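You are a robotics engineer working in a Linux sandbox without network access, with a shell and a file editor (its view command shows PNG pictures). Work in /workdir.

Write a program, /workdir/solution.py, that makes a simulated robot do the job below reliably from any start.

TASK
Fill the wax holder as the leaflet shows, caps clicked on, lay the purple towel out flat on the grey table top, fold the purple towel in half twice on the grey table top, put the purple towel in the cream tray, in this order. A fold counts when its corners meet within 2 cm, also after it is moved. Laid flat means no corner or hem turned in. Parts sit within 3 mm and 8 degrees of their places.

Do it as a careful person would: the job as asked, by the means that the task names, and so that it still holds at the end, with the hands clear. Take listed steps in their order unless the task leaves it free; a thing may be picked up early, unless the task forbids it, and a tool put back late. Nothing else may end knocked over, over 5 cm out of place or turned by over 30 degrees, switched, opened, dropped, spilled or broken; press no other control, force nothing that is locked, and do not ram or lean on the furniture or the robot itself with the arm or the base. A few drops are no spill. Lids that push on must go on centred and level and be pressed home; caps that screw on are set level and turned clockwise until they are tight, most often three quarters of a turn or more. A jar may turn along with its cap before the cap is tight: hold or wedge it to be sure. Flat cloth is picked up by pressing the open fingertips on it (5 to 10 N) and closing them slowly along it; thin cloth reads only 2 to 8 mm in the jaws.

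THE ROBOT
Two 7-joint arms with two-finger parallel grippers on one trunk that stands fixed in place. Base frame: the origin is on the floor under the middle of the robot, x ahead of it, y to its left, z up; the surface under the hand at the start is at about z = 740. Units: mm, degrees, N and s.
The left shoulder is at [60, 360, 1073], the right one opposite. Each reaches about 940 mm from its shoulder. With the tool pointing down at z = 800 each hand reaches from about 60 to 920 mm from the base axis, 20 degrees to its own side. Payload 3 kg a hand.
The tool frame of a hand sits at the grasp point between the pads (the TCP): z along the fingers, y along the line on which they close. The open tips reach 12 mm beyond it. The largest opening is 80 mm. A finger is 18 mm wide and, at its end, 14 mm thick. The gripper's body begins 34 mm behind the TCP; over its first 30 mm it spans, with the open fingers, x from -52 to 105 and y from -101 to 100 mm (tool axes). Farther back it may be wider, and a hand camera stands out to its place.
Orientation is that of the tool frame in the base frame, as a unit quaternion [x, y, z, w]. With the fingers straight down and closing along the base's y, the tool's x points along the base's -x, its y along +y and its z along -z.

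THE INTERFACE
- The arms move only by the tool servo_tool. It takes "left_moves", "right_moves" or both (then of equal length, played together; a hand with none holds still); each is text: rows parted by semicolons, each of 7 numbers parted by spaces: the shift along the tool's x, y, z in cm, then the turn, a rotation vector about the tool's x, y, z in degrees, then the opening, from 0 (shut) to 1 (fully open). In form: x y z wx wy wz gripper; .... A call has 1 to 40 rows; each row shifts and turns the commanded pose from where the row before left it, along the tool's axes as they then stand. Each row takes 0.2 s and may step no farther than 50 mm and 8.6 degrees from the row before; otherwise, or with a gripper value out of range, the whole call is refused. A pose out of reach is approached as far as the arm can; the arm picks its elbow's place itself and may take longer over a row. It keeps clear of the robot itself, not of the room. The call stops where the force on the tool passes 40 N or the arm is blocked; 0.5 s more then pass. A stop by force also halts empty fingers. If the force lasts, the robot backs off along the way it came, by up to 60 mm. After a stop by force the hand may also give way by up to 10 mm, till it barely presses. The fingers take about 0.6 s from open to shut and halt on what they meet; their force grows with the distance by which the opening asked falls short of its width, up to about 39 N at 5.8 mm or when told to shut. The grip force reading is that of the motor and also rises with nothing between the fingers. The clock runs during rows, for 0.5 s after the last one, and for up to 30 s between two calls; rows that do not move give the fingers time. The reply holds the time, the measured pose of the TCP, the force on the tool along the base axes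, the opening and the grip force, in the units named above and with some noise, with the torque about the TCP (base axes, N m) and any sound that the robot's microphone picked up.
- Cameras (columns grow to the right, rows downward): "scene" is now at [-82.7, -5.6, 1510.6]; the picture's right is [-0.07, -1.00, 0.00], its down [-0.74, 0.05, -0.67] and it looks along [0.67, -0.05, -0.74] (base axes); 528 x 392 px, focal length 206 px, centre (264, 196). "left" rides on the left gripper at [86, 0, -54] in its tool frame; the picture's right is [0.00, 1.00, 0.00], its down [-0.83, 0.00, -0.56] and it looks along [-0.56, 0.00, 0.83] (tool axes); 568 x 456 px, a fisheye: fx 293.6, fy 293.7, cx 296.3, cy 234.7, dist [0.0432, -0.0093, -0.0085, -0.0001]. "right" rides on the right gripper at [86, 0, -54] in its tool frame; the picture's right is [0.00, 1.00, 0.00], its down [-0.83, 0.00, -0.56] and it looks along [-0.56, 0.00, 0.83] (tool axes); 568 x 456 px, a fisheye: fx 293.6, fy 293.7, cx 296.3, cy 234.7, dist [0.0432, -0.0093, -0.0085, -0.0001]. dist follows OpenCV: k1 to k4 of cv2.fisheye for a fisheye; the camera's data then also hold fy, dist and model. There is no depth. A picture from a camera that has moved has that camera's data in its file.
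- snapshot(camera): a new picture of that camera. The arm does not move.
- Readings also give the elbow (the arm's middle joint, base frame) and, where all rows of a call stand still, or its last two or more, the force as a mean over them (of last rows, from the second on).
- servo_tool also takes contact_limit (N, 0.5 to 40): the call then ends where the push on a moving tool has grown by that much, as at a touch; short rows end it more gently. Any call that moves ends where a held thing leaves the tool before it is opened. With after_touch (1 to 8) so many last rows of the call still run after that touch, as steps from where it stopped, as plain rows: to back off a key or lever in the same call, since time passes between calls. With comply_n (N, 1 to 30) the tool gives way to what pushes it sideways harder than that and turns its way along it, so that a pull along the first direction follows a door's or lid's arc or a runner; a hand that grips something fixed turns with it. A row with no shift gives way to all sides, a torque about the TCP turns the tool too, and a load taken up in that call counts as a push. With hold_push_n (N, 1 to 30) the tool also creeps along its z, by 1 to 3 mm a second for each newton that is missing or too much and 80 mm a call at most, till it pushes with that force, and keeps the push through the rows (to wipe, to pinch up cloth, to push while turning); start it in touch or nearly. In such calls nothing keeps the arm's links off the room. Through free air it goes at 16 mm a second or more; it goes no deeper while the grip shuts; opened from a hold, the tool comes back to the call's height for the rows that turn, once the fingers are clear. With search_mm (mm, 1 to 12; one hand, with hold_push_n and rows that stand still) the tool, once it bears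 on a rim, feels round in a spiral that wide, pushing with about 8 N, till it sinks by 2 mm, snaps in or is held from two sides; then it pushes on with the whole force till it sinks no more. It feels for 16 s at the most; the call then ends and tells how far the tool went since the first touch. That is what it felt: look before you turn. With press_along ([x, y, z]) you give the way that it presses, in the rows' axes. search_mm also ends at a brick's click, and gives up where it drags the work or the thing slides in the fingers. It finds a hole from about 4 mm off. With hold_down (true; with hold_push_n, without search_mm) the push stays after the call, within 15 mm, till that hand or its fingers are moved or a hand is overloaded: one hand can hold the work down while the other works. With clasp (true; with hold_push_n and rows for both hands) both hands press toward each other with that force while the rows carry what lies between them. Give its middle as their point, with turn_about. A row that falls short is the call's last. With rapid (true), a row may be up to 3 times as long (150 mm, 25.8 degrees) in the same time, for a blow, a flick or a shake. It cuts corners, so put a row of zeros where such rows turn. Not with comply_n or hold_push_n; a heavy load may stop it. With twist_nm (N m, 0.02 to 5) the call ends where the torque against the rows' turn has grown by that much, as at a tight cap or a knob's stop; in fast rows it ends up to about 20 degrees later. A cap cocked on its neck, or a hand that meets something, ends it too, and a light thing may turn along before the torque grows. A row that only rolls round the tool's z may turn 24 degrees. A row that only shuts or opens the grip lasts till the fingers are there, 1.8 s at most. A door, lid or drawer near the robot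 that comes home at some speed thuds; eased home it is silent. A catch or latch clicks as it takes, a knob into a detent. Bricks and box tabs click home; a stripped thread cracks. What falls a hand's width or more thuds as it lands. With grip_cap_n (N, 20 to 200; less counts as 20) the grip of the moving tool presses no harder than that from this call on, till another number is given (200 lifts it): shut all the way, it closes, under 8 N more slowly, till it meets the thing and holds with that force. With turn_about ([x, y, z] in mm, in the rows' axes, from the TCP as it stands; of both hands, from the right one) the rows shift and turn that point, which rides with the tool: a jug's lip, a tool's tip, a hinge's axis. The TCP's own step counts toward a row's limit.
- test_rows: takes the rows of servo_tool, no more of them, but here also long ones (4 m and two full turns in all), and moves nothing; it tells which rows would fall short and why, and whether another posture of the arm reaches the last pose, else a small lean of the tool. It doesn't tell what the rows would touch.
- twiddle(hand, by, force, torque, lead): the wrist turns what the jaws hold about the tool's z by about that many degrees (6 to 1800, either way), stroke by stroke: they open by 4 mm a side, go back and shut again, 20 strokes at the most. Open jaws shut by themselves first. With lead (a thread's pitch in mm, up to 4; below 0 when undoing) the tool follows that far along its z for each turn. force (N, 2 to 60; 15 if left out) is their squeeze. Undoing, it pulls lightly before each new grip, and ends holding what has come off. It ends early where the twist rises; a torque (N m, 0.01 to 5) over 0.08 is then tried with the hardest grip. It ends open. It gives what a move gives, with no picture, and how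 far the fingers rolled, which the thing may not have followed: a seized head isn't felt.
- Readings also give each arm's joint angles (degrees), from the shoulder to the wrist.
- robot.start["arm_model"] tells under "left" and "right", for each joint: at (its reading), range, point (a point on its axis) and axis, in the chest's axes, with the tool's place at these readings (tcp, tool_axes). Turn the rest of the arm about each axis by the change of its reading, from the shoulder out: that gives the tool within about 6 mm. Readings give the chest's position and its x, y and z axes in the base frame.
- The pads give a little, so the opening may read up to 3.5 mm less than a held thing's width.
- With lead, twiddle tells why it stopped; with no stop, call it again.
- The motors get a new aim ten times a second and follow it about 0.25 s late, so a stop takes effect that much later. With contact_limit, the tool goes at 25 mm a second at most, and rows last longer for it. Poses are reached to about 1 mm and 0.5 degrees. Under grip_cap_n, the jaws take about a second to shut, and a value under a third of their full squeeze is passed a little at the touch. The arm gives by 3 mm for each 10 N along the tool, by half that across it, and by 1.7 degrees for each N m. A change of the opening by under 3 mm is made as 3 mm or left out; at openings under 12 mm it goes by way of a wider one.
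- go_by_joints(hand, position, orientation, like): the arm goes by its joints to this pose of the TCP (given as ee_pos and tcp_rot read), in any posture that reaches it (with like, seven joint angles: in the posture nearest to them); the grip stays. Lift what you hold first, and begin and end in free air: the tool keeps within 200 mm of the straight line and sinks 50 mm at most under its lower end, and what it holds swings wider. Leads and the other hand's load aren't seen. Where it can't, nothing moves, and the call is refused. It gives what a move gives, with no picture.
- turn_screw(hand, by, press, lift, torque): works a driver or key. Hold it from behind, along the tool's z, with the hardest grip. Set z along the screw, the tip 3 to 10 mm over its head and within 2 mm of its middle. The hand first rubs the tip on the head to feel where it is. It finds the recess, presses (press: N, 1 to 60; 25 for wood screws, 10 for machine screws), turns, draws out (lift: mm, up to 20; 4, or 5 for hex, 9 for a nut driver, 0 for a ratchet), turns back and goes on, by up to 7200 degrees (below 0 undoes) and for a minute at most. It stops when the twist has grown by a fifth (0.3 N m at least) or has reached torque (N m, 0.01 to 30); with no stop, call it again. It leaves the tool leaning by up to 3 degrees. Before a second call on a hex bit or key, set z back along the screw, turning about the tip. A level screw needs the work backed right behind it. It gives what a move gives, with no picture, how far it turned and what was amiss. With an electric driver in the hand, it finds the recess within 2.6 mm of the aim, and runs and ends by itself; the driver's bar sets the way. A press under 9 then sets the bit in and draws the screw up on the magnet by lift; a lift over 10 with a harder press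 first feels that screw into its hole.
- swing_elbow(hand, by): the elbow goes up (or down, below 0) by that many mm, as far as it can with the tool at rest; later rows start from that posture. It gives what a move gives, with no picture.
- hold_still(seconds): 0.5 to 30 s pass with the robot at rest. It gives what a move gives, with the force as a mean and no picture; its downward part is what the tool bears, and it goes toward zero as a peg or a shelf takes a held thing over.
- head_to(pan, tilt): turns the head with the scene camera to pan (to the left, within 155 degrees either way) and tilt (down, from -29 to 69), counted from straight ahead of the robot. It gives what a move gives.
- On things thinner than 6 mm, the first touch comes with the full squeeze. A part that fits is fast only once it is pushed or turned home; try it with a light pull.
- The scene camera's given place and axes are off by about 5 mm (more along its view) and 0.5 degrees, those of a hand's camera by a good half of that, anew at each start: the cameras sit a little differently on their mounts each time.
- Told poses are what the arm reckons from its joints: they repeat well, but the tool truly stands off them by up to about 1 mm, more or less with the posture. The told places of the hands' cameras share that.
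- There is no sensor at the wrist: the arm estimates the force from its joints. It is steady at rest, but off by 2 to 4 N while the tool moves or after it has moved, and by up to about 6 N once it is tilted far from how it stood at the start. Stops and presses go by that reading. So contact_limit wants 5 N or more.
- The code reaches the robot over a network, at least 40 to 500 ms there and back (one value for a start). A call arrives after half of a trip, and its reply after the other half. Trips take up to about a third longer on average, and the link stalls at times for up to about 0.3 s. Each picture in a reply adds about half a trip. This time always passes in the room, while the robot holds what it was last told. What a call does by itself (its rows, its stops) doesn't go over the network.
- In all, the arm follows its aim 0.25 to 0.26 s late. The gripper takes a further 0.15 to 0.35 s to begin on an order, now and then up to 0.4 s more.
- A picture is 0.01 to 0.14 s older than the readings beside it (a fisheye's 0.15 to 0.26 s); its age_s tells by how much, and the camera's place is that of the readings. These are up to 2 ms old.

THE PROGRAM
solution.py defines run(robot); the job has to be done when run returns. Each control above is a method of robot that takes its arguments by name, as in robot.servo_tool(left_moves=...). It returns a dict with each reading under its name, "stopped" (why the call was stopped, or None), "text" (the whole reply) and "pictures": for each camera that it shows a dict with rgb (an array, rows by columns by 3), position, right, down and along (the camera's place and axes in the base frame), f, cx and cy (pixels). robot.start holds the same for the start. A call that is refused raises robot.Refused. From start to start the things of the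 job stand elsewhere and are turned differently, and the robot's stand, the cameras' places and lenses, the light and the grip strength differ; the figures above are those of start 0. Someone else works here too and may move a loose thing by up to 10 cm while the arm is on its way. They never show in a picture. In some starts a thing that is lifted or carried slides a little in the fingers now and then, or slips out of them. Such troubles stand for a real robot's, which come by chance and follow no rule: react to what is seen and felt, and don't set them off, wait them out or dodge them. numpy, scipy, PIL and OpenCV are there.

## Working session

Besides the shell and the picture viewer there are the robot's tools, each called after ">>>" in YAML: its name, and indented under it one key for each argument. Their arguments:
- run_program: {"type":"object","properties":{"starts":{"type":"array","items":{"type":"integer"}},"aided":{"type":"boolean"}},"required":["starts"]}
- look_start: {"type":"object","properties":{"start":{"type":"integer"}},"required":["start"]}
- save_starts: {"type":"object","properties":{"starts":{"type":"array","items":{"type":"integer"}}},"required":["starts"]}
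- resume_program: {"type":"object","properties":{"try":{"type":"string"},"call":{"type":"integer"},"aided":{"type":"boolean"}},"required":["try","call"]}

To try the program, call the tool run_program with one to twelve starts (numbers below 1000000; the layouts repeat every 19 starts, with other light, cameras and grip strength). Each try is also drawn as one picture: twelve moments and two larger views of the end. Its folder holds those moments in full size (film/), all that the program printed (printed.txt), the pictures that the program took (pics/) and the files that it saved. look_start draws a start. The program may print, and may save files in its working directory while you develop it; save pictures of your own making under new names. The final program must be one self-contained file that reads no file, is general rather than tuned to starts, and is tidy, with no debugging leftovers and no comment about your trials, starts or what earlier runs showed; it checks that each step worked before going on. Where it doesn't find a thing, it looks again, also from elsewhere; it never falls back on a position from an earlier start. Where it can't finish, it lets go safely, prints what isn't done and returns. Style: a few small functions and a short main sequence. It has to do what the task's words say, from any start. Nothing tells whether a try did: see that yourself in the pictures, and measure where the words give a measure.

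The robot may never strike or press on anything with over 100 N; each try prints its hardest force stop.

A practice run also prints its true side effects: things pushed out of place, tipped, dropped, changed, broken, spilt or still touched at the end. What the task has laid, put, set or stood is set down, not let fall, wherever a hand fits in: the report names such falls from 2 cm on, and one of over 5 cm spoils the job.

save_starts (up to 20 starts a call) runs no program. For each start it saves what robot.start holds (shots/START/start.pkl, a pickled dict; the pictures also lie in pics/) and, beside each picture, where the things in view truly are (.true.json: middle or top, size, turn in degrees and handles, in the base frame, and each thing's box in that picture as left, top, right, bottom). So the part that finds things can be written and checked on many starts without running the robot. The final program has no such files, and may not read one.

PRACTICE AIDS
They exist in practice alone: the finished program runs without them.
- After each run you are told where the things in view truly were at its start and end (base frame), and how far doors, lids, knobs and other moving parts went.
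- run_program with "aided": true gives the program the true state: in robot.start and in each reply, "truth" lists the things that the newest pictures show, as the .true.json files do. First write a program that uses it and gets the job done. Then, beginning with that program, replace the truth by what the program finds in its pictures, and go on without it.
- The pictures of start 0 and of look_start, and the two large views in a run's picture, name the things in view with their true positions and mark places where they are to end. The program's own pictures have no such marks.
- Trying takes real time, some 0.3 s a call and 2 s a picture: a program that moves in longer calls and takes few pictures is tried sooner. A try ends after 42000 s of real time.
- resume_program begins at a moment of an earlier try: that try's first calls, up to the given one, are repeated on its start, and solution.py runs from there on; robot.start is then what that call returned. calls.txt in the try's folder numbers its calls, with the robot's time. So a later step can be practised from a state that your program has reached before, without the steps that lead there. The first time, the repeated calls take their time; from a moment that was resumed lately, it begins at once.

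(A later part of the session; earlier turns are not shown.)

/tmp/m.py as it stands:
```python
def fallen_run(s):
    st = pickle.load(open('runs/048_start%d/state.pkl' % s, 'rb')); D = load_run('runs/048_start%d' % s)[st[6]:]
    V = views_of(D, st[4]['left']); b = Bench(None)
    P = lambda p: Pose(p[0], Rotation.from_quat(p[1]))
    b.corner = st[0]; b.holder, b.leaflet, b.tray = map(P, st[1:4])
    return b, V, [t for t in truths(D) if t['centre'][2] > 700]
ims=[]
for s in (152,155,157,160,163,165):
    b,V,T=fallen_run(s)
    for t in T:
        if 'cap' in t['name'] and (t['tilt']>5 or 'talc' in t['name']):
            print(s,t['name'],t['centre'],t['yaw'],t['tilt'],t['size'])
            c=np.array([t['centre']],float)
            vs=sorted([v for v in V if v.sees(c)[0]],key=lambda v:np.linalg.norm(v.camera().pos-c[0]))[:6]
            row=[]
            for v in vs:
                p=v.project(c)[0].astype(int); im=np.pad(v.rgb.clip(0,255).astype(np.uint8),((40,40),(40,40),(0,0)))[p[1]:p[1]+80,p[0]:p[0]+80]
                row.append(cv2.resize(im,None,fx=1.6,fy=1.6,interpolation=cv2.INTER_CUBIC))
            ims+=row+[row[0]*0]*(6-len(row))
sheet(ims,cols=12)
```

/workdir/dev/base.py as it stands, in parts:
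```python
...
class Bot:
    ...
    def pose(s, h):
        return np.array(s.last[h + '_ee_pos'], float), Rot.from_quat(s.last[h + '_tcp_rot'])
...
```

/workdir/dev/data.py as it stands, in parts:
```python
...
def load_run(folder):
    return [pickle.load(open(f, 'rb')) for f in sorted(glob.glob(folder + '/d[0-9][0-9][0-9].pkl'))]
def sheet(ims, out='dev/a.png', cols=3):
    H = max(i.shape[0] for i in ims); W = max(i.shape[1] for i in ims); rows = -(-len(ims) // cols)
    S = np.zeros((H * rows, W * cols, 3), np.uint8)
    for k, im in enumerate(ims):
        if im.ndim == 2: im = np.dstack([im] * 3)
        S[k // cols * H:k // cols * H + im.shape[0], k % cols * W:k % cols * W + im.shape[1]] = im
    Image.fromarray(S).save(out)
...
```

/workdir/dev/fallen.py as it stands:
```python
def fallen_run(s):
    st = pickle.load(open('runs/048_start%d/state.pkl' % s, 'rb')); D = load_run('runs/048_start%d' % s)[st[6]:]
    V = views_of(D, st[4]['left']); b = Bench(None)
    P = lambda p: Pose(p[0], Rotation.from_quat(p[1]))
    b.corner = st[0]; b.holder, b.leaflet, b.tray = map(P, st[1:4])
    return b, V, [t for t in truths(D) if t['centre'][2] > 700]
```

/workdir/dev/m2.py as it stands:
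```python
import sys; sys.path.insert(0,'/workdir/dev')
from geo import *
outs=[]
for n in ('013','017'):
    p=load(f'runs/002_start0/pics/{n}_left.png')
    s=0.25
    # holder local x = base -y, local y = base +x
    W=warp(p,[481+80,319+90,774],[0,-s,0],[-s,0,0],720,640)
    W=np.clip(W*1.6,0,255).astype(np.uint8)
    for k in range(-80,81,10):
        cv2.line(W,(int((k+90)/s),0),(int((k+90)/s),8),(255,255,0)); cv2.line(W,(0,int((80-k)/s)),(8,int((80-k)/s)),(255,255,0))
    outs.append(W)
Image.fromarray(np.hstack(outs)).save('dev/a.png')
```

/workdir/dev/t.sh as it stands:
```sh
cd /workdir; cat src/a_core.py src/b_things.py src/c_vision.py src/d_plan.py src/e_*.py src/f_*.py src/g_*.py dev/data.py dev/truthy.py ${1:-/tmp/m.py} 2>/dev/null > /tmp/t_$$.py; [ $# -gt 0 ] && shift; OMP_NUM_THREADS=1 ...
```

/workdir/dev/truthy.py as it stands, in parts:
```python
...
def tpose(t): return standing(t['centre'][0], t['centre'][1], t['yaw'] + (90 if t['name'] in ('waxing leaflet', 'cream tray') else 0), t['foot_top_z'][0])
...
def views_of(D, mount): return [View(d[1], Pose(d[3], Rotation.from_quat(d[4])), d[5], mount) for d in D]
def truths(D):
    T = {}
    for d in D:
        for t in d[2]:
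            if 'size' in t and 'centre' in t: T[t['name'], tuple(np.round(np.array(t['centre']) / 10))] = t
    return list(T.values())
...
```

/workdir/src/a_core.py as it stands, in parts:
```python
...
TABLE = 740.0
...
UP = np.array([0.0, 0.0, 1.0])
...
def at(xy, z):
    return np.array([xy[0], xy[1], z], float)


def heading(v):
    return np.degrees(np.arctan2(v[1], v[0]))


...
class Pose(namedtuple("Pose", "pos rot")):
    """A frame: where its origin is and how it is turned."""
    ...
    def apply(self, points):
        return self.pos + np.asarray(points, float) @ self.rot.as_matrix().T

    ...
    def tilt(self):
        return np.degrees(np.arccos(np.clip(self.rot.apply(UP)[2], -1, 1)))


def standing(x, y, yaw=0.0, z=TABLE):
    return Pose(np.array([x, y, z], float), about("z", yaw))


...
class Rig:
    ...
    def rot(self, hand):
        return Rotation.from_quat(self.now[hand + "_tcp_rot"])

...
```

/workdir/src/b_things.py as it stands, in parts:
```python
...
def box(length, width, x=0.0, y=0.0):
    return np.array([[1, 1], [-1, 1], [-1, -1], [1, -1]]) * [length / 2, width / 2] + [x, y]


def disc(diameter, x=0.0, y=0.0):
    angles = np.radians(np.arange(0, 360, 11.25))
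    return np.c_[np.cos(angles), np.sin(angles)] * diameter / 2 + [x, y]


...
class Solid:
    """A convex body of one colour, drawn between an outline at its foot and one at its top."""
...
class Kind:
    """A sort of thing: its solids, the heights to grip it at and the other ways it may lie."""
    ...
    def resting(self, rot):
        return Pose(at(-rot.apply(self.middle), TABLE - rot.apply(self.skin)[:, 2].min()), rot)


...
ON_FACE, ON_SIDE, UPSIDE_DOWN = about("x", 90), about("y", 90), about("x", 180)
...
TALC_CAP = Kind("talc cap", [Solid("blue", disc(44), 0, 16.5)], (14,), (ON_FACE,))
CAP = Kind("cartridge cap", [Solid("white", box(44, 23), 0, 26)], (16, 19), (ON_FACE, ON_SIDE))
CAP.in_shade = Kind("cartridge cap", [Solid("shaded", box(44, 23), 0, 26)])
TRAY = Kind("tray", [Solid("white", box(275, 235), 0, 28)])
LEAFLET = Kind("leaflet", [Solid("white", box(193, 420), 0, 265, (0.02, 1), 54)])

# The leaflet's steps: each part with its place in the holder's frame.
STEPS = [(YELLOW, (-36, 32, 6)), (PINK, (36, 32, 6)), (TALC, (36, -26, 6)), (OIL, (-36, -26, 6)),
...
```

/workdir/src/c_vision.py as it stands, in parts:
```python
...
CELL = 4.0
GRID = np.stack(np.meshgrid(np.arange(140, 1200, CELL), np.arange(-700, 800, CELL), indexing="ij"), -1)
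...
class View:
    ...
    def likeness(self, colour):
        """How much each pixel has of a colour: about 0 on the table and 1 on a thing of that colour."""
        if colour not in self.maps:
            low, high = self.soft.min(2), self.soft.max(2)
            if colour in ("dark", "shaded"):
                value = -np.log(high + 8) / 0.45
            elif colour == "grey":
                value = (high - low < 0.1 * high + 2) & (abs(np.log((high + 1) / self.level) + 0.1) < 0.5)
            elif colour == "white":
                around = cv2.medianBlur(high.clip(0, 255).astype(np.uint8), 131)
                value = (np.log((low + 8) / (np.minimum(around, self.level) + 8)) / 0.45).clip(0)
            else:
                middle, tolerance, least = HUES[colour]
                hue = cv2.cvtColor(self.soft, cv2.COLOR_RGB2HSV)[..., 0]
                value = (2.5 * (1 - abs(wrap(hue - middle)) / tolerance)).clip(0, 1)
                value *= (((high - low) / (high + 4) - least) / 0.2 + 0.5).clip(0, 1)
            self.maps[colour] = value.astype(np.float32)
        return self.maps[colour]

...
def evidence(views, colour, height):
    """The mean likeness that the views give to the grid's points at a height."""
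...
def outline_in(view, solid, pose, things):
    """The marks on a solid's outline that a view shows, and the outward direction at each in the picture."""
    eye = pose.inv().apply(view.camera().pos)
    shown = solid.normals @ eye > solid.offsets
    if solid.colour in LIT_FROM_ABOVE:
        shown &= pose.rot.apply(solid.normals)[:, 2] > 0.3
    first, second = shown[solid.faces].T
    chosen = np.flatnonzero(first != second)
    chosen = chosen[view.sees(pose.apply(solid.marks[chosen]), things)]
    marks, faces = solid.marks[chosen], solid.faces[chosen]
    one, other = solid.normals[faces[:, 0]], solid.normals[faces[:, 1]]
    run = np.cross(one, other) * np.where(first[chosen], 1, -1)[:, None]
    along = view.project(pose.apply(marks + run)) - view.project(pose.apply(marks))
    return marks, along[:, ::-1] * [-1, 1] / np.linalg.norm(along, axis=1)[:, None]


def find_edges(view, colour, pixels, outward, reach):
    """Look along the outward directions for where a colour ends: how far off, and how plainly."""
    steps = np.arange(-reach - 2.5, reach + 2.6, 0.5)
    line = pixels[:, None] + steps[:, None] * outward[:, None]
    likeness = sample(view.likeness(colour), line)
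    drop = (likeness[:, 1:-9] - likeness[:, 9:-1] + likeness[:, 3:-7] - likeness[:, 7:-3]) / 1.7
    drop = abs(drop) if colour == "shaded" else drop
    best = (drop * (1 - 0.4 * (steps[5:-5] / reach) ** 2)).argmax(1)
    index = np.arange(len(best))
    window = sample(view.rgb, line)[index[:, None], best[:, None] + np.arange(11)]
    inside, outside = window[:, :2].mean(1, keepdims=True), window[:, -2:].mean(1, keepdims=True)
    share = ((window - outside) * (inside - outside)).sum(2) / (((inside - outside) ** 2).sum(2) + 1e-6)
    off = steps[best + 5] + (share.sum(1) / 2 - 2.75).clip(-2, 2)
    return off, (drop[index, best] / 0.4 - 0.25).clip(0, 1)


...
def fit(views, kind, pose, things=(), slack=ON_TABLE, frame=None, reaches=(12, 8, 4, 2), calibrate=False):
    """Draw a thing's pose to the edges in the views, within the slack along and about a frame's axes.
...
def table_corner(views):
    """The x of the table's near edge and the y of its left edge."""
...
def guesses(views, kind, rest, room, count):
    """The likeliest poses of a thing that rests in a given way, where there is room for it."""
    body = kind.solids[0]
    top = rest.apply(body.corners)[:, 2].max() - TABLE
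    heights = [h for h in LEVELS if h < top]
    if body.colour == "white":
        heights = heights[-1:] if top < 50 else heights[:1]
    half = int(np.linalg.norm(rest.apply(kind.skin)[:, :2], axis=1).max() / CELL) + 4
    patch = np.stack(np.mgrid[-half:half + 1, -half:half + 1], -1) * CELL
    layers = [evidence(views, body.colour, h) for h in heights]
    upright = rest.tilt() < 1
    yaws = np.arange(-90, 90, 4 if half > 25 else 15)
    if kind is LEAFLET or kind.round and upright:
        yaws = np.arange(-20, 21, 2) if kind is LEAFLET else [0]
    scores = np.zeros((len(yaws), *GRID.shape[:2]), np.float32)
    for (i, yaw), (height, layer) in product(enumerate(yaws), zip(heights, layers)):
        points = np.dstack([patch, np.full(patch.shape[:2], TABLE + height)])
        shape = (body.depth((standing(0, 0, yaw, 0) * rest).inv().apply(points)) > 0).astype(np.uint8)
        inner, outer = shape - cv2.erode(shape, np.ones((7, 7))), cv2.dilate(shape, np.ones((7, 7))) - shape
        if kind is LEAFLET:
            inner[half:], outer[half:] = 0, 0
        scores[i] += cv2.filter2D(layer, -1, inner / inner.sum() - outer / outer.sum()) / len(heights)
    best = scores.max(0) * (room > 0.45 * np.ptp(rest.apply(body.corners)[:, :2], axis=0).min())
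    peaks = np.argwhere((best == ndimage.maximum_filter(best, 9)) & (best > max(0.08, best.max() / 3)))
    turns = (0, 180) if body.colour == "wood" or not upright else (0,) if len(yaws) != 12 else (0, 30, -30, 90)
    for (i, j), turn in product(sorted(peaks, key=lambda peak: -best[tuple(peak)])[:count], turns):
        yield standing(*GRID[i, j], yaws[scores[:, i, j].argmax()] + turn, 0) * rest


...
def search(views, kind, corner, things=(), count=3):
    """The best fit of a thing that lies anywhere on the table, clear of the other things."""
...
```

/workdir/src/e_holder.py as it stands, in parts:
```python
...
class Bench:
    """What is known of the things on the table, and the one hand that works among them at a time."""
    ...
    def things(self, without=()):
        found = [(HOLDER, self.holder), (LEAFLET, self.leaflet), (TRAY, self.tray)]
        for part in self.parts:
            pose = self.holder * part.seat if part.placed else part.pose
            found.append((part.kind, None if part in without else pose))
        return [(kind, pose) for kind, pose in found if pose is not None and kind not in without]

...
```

View /workdir/dev/a.png

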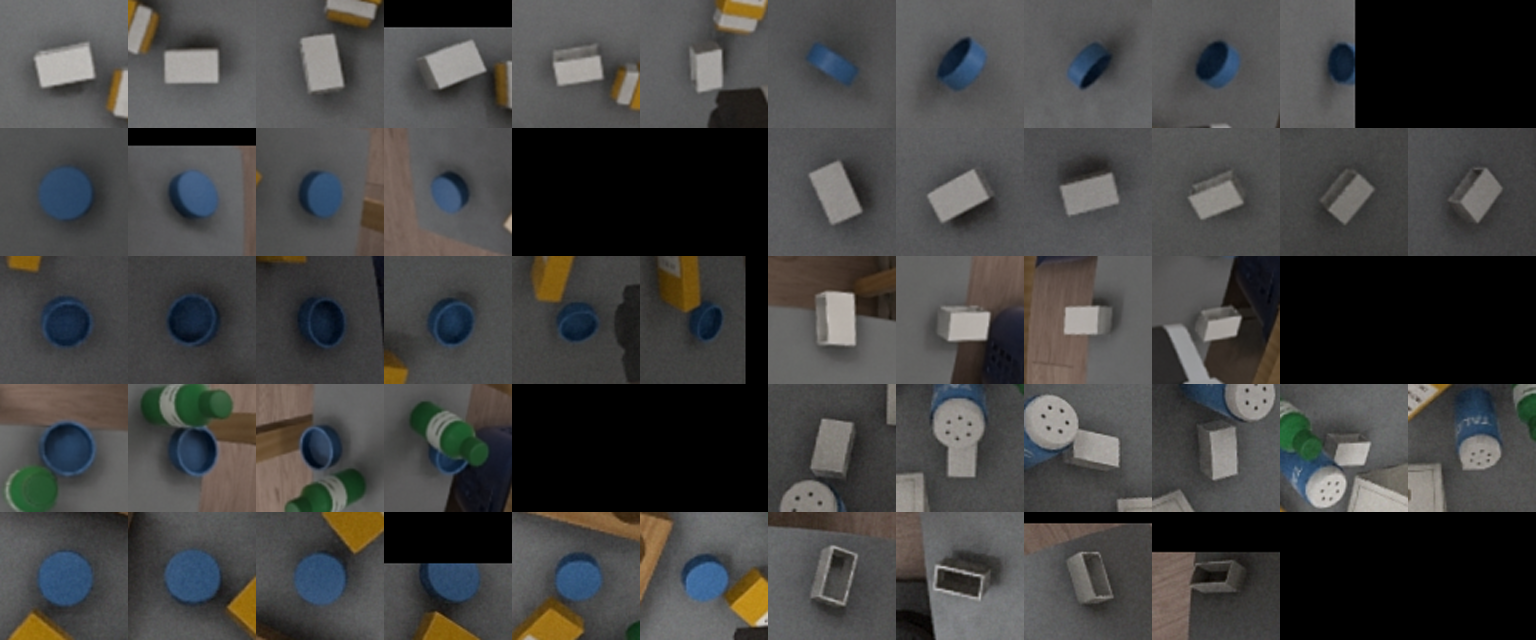

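```bash
cd /workdir && python3 - <<'E'
s=open('src/b_things.py').read()
s=s.replace('''CAP.in_shade = Kind("cartridge cap", [Solid("shaded", box(44, 23), 0, 26)])
''','''CAP.in_shade = Kind("cartridge cap", [Solid("shaded", box(44, 23), 0, 26)])
CAP.rim = Kind("rim", [Solid("rim", box(42.5, 21.5), 0, 26)])
CAP.rim.rests = [CAP.resting(UPSIDE_DOWN)]
TALC_CAP.rim = Kind("rim", [Solid("rim", disc(42.5), 0, 16.5)])
''')
open('src/b_things.py','w').write(s)
s=open('src/c_vision.py').read()
s=s.replace('''            elif colour == "grey":''','''            elif colour == "rim":
                value = cv2.morphologyEx(np.log(high + 8), cv2.MORPH_TOPHAT, np.ones((7, 7))) / 0.2 - 0.2
            elif colour == "grey":''')
s=s.replace('''        shown &= pose.rot.apply(solid.normals)[:, 2] > 0.3
''','''        shown &= pose.rot.apply(solid.normals)[:, 2] > 0.3
    if solid.colour == "rim":
        shown &= solid.normals[:, 2] < -0.9
''')
s=s.replace('''    drop = abs(drop) if colour == "shaded" else drop
    best = (drop * (1 - 0.4 * (steps[5:-5] / reach) ** 2)).argmax(1)
    index = np.arange(len(best))
''','''    drop = abs(drop) if colour == "shaded" else likeness[:, 5:-5] / 2 if colour == "rim" else drop
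    best = (drop * (1 - 0.4 * (steps[5:-5] / reach) ** 2)).argmax(1)
    index = np.arange(len(best))
''')
s=s.replace('''(share.sum(1) / 2 - 2.75).clip(-2, 2)
''','''(share.sum(1) / 2 - 2.75).clip(-2, 2) * (colour != "rim")
''')
s=s.replace('''    if body.colour == "white":
''','''    if body.colour in ("white", "rim"):
''')
open('src/c_vision.py','w').write(s)
E
cat dev/fallen.py - > /tmp/m.py <<'E'
import time
def ps(p): return 'None' if p is None else '%s y%.0f ax%.0f t%.0f' % (np.round(p.pos).astype(int).tolist(), heading(p.rot.apply([1, 0, 0])), heading(p.rot.apply(UP)), p.tilt())
def ends(V,kind,pose,things):
    flip = Pose(2*kind.middle, UPSIDE_DOWN)
    return ['%.2f/%d'%fit(V, kind.rim, p, things, slack=[.5,.5,.5,0,0,0], reaches=(3,2))[1:] for p in (pose, pose*flip)]
def run139(s,a):
    D=load_run('runs/036_start%d'%s)[a:a+8]; V=views_of(D,D[0][6]); b=Bench(None); T=truths(D)
    b.corner=table_corner(V); b.holder=tpose([t for t in T if t['name']=='wooden holder'][0]); return b,V,T
s=int(sys.argv[1])
b,V,T=fallen_run(s) if s>150 else run139(s,{139:42,145:46}[s])
print(s,[(t['name'][:9],t['centre'],t['yaw'],t['tilt']) for t in T if t['name'].split()[-1] in('cap','cartridge','bottle','shaker')])
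for n in (4,8):
  for p in b.parts: p.pose=None
  for part in sorted(b.parts[::-1], key=lambda part: -part.kind.height):
    if s<150 and not part.kind is CAP: continue
    f=search(V[:n],part.kind,b.corner,b.things()); x=''
    if part.kind is CAP:
        g=search(V[:n],CAP.rim,b.corner,b.things()); x='RIM %s %.2f'%(ps(g.pose),g.score)
        if g.score>f.score: f=g
    if part.kind.hollow and f.pose: x+=' ends %s'%ends(V[:n],part.kind,f.pose,b.things())
    if f.score>.4: part.pose=f.pose
    if n==8 or part.kind.hollow or f.score<.5: print('  ',n,part.kind.name,ps(f.pose),'%.2f'%f.score,x)
E
nproc; for s in 152 157 160 163 165 139 145; do sh dev/t.sh /tmp/m.py $s > /tmp/o$s.txt 2>&1 & done; wait; cat /tmp/o{152,157,160,163,165,139,145}.txt
```

```text
2
152 [('yellow wa', [752.0, 453.0, 751.0], 169.0, 90), ('cartridge', [719.0, 357.0, 751.0], 100.0, 90), ('cartridge', [600.0, 142.0, 753.0], -19.0, 0), ('talc cap', [655.0, 542.0, 762.0], 149.0, 90)]
   4 pink cartridge None 0.00 
   4 oil bottle None 0.00 
   4 talc shaker [623, 488, 762] y151 ax61 t90 0.34 
   4 cartridge cap [599, 142, 740] y-19 ax0 t0 0.99 RIM None 0.00 ends ['0.00/0', '0.13/136']
   4 cartridge cap [731, 359, 752] y-80 ax-170 t90 0.94 RIM None 0.00 ends ['0.00/34', '0.06/102']
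   4 talc cap [658, 549, 762] y-32 ax-122 t90 0.94  ends ['0.00/0', '0.02/192']
   8 pink cartridge None 0.00 
   8 yellow cartridge [763, 512, 751] y-12 ax-102 t90 0.70 
   8 oil bottle None 0.00 
   8 talc shaker [625, 487, 762] y152 ax62 t90 0.27 
   8 cartridge cap [599, 142, 740] y-19 ax0 t0 0.98 RIM [442, -281, 766] y-109 ax161 t180 0.61 ends ['0.00/0', '0.12/238']
   8 cartridge cap [705, 355, 752] y100 ax10 t90 0.94 RIM [442, -281, 766] y-109 ax161 t180 0.61 ends ['0.13/238', '0.00/34']
   8 talc cap [658, 549, 762] y-32 ax-122 t90 0.93  ends ['0.00/0', '0.02/297']
157 [('yellow wa', [682.0, 428.0, 762.0], 176.0, 90), ('pink wax ', [738.0, 61.0, 751.0], -91.0, 90), ('green oil', [419.0, -54.0, 757.0], 25.0, 90), ('blue talc', [451.0, 25.0, 780.0], -137.0, 0), ('cartridge', [658.0, 81.0, 753.0], -121.0, 0), ('cartridge', [684.0, 280.0, 751.0], -66.0, 90), ('talc cap', [798.0, 463.0, 749.0], -118.0, 180)]
   4 yellow cartridge [642, 434, 762] y-5 ax-7 t90 0.43 
   4 cartridge cap [697, 286, 752] y-66 ax-156 t90 0.99 RIM None 0.00 ends ['0.09/34', '0.13/34']
   4 cartridge cap [658, 81, 740] y58 ax0 t0 0.98 RIM None 0.00 ends ['0.00/0', '0.23/136']
   4 talc cap [799, 463, 740] y1 ax0 t0 0.91  ends ['0.00/0', '0.52/213']
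   8 pink cartridge [679, 62, 751] y89 ax-1 t90 0.81 
   8 yellow cartridge [642, 434, 762] y-5 ax-8 t90 0.42 
   8 oil bottle [400, -11, 756] y25 ax-65 t90 0.61 
   8 talc shaker [451, 25, 740] y6 ax0 t0 0.82 
   8 cartridge cap [673, 275, 752] y114 ax24 t90 0.98 RIM [821, -210, 766] y-39 ax-129 t180 0.54 ends ['0.25/102', '0.13/68']
   8 cartridge cap [658, 81, 740] y59 ax0 t0 0.96 RIM [821, -210, 766] y-39 ax-129 t180 0.54 ends ['0.00/0', '0.18/272']
   8 talc cap [799, 464, 740] y-2 ax0 t0 0.92  ends ['0.00/0', '0.49/406']
160 [('yellow wa', [617.0, 140.0, 751.0], -49.0, 90), ('green oil', [605.0, 593.0, 788.0], -71.0, 0), ('blue talc', [838.0, 152.0, 762.0], -171.0, 90), ('cartridge', [746.0, 641.0, 751.0], -87.0, 90), ('cartridge', [918.0, 272.0, 753.0], 3.0, 0), ('talc cap', [639.0, 629.0, 749.0], -115.0, 180)]
   4 pink cartridge None 0.00 
   4 yellow cartridge [649, 166, 751] y-49 ax-139 t90 0.41 
   4 cartridge cap [734, 641, 752] y94 ax4 t90 0.96 RIM None 0.00 ends ['0.12/68', '0.00/0']
   4 cartridge cap [920, 273, 740] y3 ax0 t0 0.94 RIM None 0.00 ends ['0.00/0', '0.03/136']
   4 talc cap [845, 114, 762] y-172 ax98 t90 0.98  ends ['0.00/0', '0.00/0']
   8 pink cartridge None 0.00 
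   8 yellow cartridge [648, 167, 751] y-49 ax-139 t90 0.38 
   8 oil bottle [606, 594, 740] y38 ax0 t0 0.61 
   8 talc shaker [845, 112, 762] y-171 ax99 t90 0.83 
   8 cartridge cap [734, 641, 752] y94 ax4 t90 0.96 RIM [1017, -84, 766] y103 ax13 t180 0.45 ends ['0.12/102', '0.00/0']
   8 cartridge cap [920, 273, 740] y3 ax0 t0 0.93 RIM [1017, -84, 766] y103 ax13 t180 0.45 ends ['0.00/0', '0.10/238']
   8 talc cap [640, 629, 740] y0 ax0 t0 0.80  ends ['0.00/0', '0.48/220']
163 [('yellow wa', [787.0, 315.0, 751.0], 49.0, 90), ('pink wax ', [687.0, 588.0, 751.0], -150.0, 90), ('green oil', [776.0, 432.0, 788.0], 61.0, 0), ('blue talc', [818.0, 381.0, 780.0], -66.0, 0), ('cartridge', [865.0, 204.0, 753.0], 161.0, 0), ('cartridge', [882.0, 385.0, 751.0], 179.0, 90), ('talc cap', [702.0, 363.0, 748.0], 109.0, 0)]
   4 cartridge cap [882, 372, 752] y179 ax89 t90 0.99 RIM None 0.00 ends ['0.08/74', '0.00/0']
   4 cartridge cap [865, 204, 740] y-19 ax0 t0 0.98 RIM None 0.00 ends ['0.00/0', '0.18/136']
   4 talc cap [701, 364, 740] y-2 ax0 t0 0.90  ends ['0.00/0', '0.00/256']
   8 pink cartridge [657, 641, 751] y29 ax-61 t90 0.86 
   8 yellow cartridge [741, 355, 751] y49 ax-41 t90 0.74 
   8 oil bottle [775, 432, 740] y-10 ax0 t0 0.61 
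   8 talc shaker [818, 382, 740] y-2 ax0 t0 0.72 
   8 cartridge cap [865, 204, 740] y-19 ax0 t0 0.97 RIM [499, -181, 766] y-176 ax94 t180 0.59 ends ['0.00/0', '0.14/204']
   8 cartridge cap [882, 372, 752] y179 ax89 t90 0.97 RIM [499, -181, 766] y-176 ax94 t180 0.59 ends ['0.07/164', '0.09/34']
   8 talc cap [701, 364, 740] y-3 ax0 t0 0.92  ends ['0.00/0', '0.01/482']
165 [('yellow wa', [529.0, 23.0, 751.0], 96.0, 90), ('green oil', [566.0, 550.0, 757.0], 74.0, 90), ('blue talc', [819.0, 215.0, 780.0], -97.0, 0), ('cartridge', [426.0, 465.0, 753.0], 166.0, 180), ('cartridge', [684.0, 127.0, 753.0], -116.0, 0)]
   4 pink cartridge None 0.00 
   4 cartridge cap [892, -171, 766] y-51 ax-141 t180 0.99 RIM [892, -171, 766] y-51 ax-141 t180 0.99 ends ['0.76/13', '0.00/0']
   4 cartridge cap [684, 127, 740] y64 ax0 t0 0.99 RIM None 0.00 ends ['0.00/0', '0.21/136']
   4 talc cap [819, 225, 762] y-29 ax-119 t90 0.43  ends ['0.00/32', '0.00/32']
   8 pink cartridge None 0.00 
   8 yellow cartridge [589, 29, 751] y-84 ax-174 t90 0.65 
   8 oil bottle [605, 539, 756] y-106 ax164 t90 0.35 
   8 talc shaker [819, 214, 740] y-20 ax0 t0 0.71 
   8 cartridge cap [684, 127, 740] y64 ax0 t0 0.96 RIM [869, -146, 766] y145 ax55 t180 0.57 ends ['0.00/0', '0.16/272']
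   8 cartridge cap [869, -146, 766] y145 ax55 t180 0.57 RIM [869, -146, 766] y145 ax55 t180 0.57 ends ['0.57/111', '0.00/0']
   8 talc cap [809, 206, 762] y140 ax50 t90 0.56  ends ['0.00/70', '0.00/16']
139 [('yellow wa', [398.0, 425.0, 806.0], 90.0, 0), ('pink wax ', [399.0, 352.0, 806.0], 90.0, 0), ('green oil', [340.0, 424.0, 794.0], -148.0, 0), ('blue talc', [340.0, 352.0, 786.0], 88.0, 0), ('cartridge', [543.0, 235.0, 753.0], -35.0, 0), ('cartridge', [637.0, 373.0, 753.0], -161.0, 180), ('talc cap', [340.0, 352.0, 825.0], 99.0, 0)]
   4 cartridge cap [545, 235, 740] y-35 ax0 t0 0.97 RIM [1017, -181, 766] y121 ax31 t180 0.62 ends ['0.00/0', '0.22/136']
   4 cartridge cap [1017, -181, 766] y121 ax31 t180 0.62 RIM [1017, -181, 766] y121 ax31 t180 0.62 ends ['0.61/34', '0.00/0']
   8 cartridge cap [544, 235, 740] y-36 ax0 t0 0.94 RIM [350, -182, 766] y-174 ax96 t180 0.35 ends ['0.00/0', '0.20/228']
   8 cartridge cap [581, -181, 740] y-0 ax0 t0 0.46 RIM [350, -182, 766] y-174 ax96 t180 0.35 ends ['0.00/0', '0.01/156']
145 [('yellow wa', [411.0, 197.0, 806.0], 180.0, 0), ('pink wax ', [485.0, 197.0, 806.0], 179.0, 0), ('green oil', [412.0, 139.0, 794.0], 170.0, 0), ('blue talc', [484.0, 137.0, 786.0], 89.0, 0), ('cartridge', [822.0, 318.0, 753.0], -5.0, 180), ('cartridge', [625.0, 125.0, 753.0], -76.0, 0), ('talc cap', [484.0, 137.0, 825.0], 131.0, 0)]
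   4 cartridge cap [624, 125, 740] y-76 ax0 t0 0.98 RIM [853, -308, 766] y-133 ax137 t180 0.52 ends ['0.00/0', '0.12/136']
   4 cartridge cap [589, -293, 740] y92 ax0 t0 0.59 RIM [853, -308, 766] y-133 ax137 t180 0.52 ends ['0.00/0', '0.00/23']
   8 cartridge cap [624, 124, 740] y-76 ax0 t0 0.97 RIM [348, -279, 766] y-164 ax106 t180 0.36 ends ['0.00/0', '0.16/250']
   8 cartridge cap [590, -292, 740] y92 ax0 t0 0.48 RIM [348, -279, 766] y-164 ax106 t180 0.36 ends ['0.00/0', '0.00/58']
```

```bash
cd /workdir && python3 - <<'E'
s=open('src/b_things.py').read()
s=s.replace("return Pose(at(-rot.apply(self.middle), TABLE","return Pose(at(-rot.apply(self.solids[0].corners.mean(0)), TABLE")
open('src/b_things.py','w').write(s)
E
cat dev/fallen.py - > /tmp/m2.py <<'E'
def run139(s,a):
    D=load_run('runs/036_start%d'%s)[a:a+8]; V=views_of(D,D[0][6]); b=Bench(None); T=truths(D)
    b.corner=table_corner(V); b.holder=tpose([t for t in T if t['name']=='wooden holder'][0]); return b,V,T
ims=[]
for s in (165,139,145):
    b,V,T=fallen_run(s) if s>150 else run139(s,{139:42,145:46}[s])
    t=[t for t in T if t['name']=='cartridge cap' and t['tilt']>170][0]
    p=standing(*t['centre'][:2],t['yaw'],0)*CAP.rim.rests[0]
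    print(s,[ '%.2f/%d'%fit([v],CAP.rim,p,reaches=(4,2))[1:] for v in V], fit(V,CAP.rim,p)[1:],fit(V[:4],CAP.rim,p)[1:])
    for n in (4,8):
        e=evidence(V[:n],'rim',22); i,j=((np.array(t['centre'][:2])-GRID[0,0])/CELL).astype(int)
        im=np.dstack([(e.clip(0,1)*255).astype(np.uint8)]*3); cv2.circle(im,(int(j),int(i)),14,(255,0,0),1); ims.append(im[::-1,::-1])
sheet(ims,cols=4)
E
sh dev/t.sh /tmp/m2.py
```

```text
165 ['0.97/34', '0.00/0', '0.77/34', '0.00/0', '0.76/34', '0.77/34', '0.00/0', '0.00/0'] (np.float64(0.7865665779637405), 136) (np.float64(0.8236504053288939), 68)
139 ['0.76/34', '0.93/34', '0.98/34', '0.87/34', '0.86/34', '0.93/34', '0.83/22', '0.00/0'] (np.float64(0.8546790173075083), 225) (np.float64(0.8724413984031332), 136)
145 ['0.81/34', '0.87/34', '0.96/34', '0.97/34', '0.93/13', '0.73/34', '0.81/34', '0.96/34'] (np.float64(0.8713489604847058), 251) (np.float64(0.8966838965808025), 136)
```

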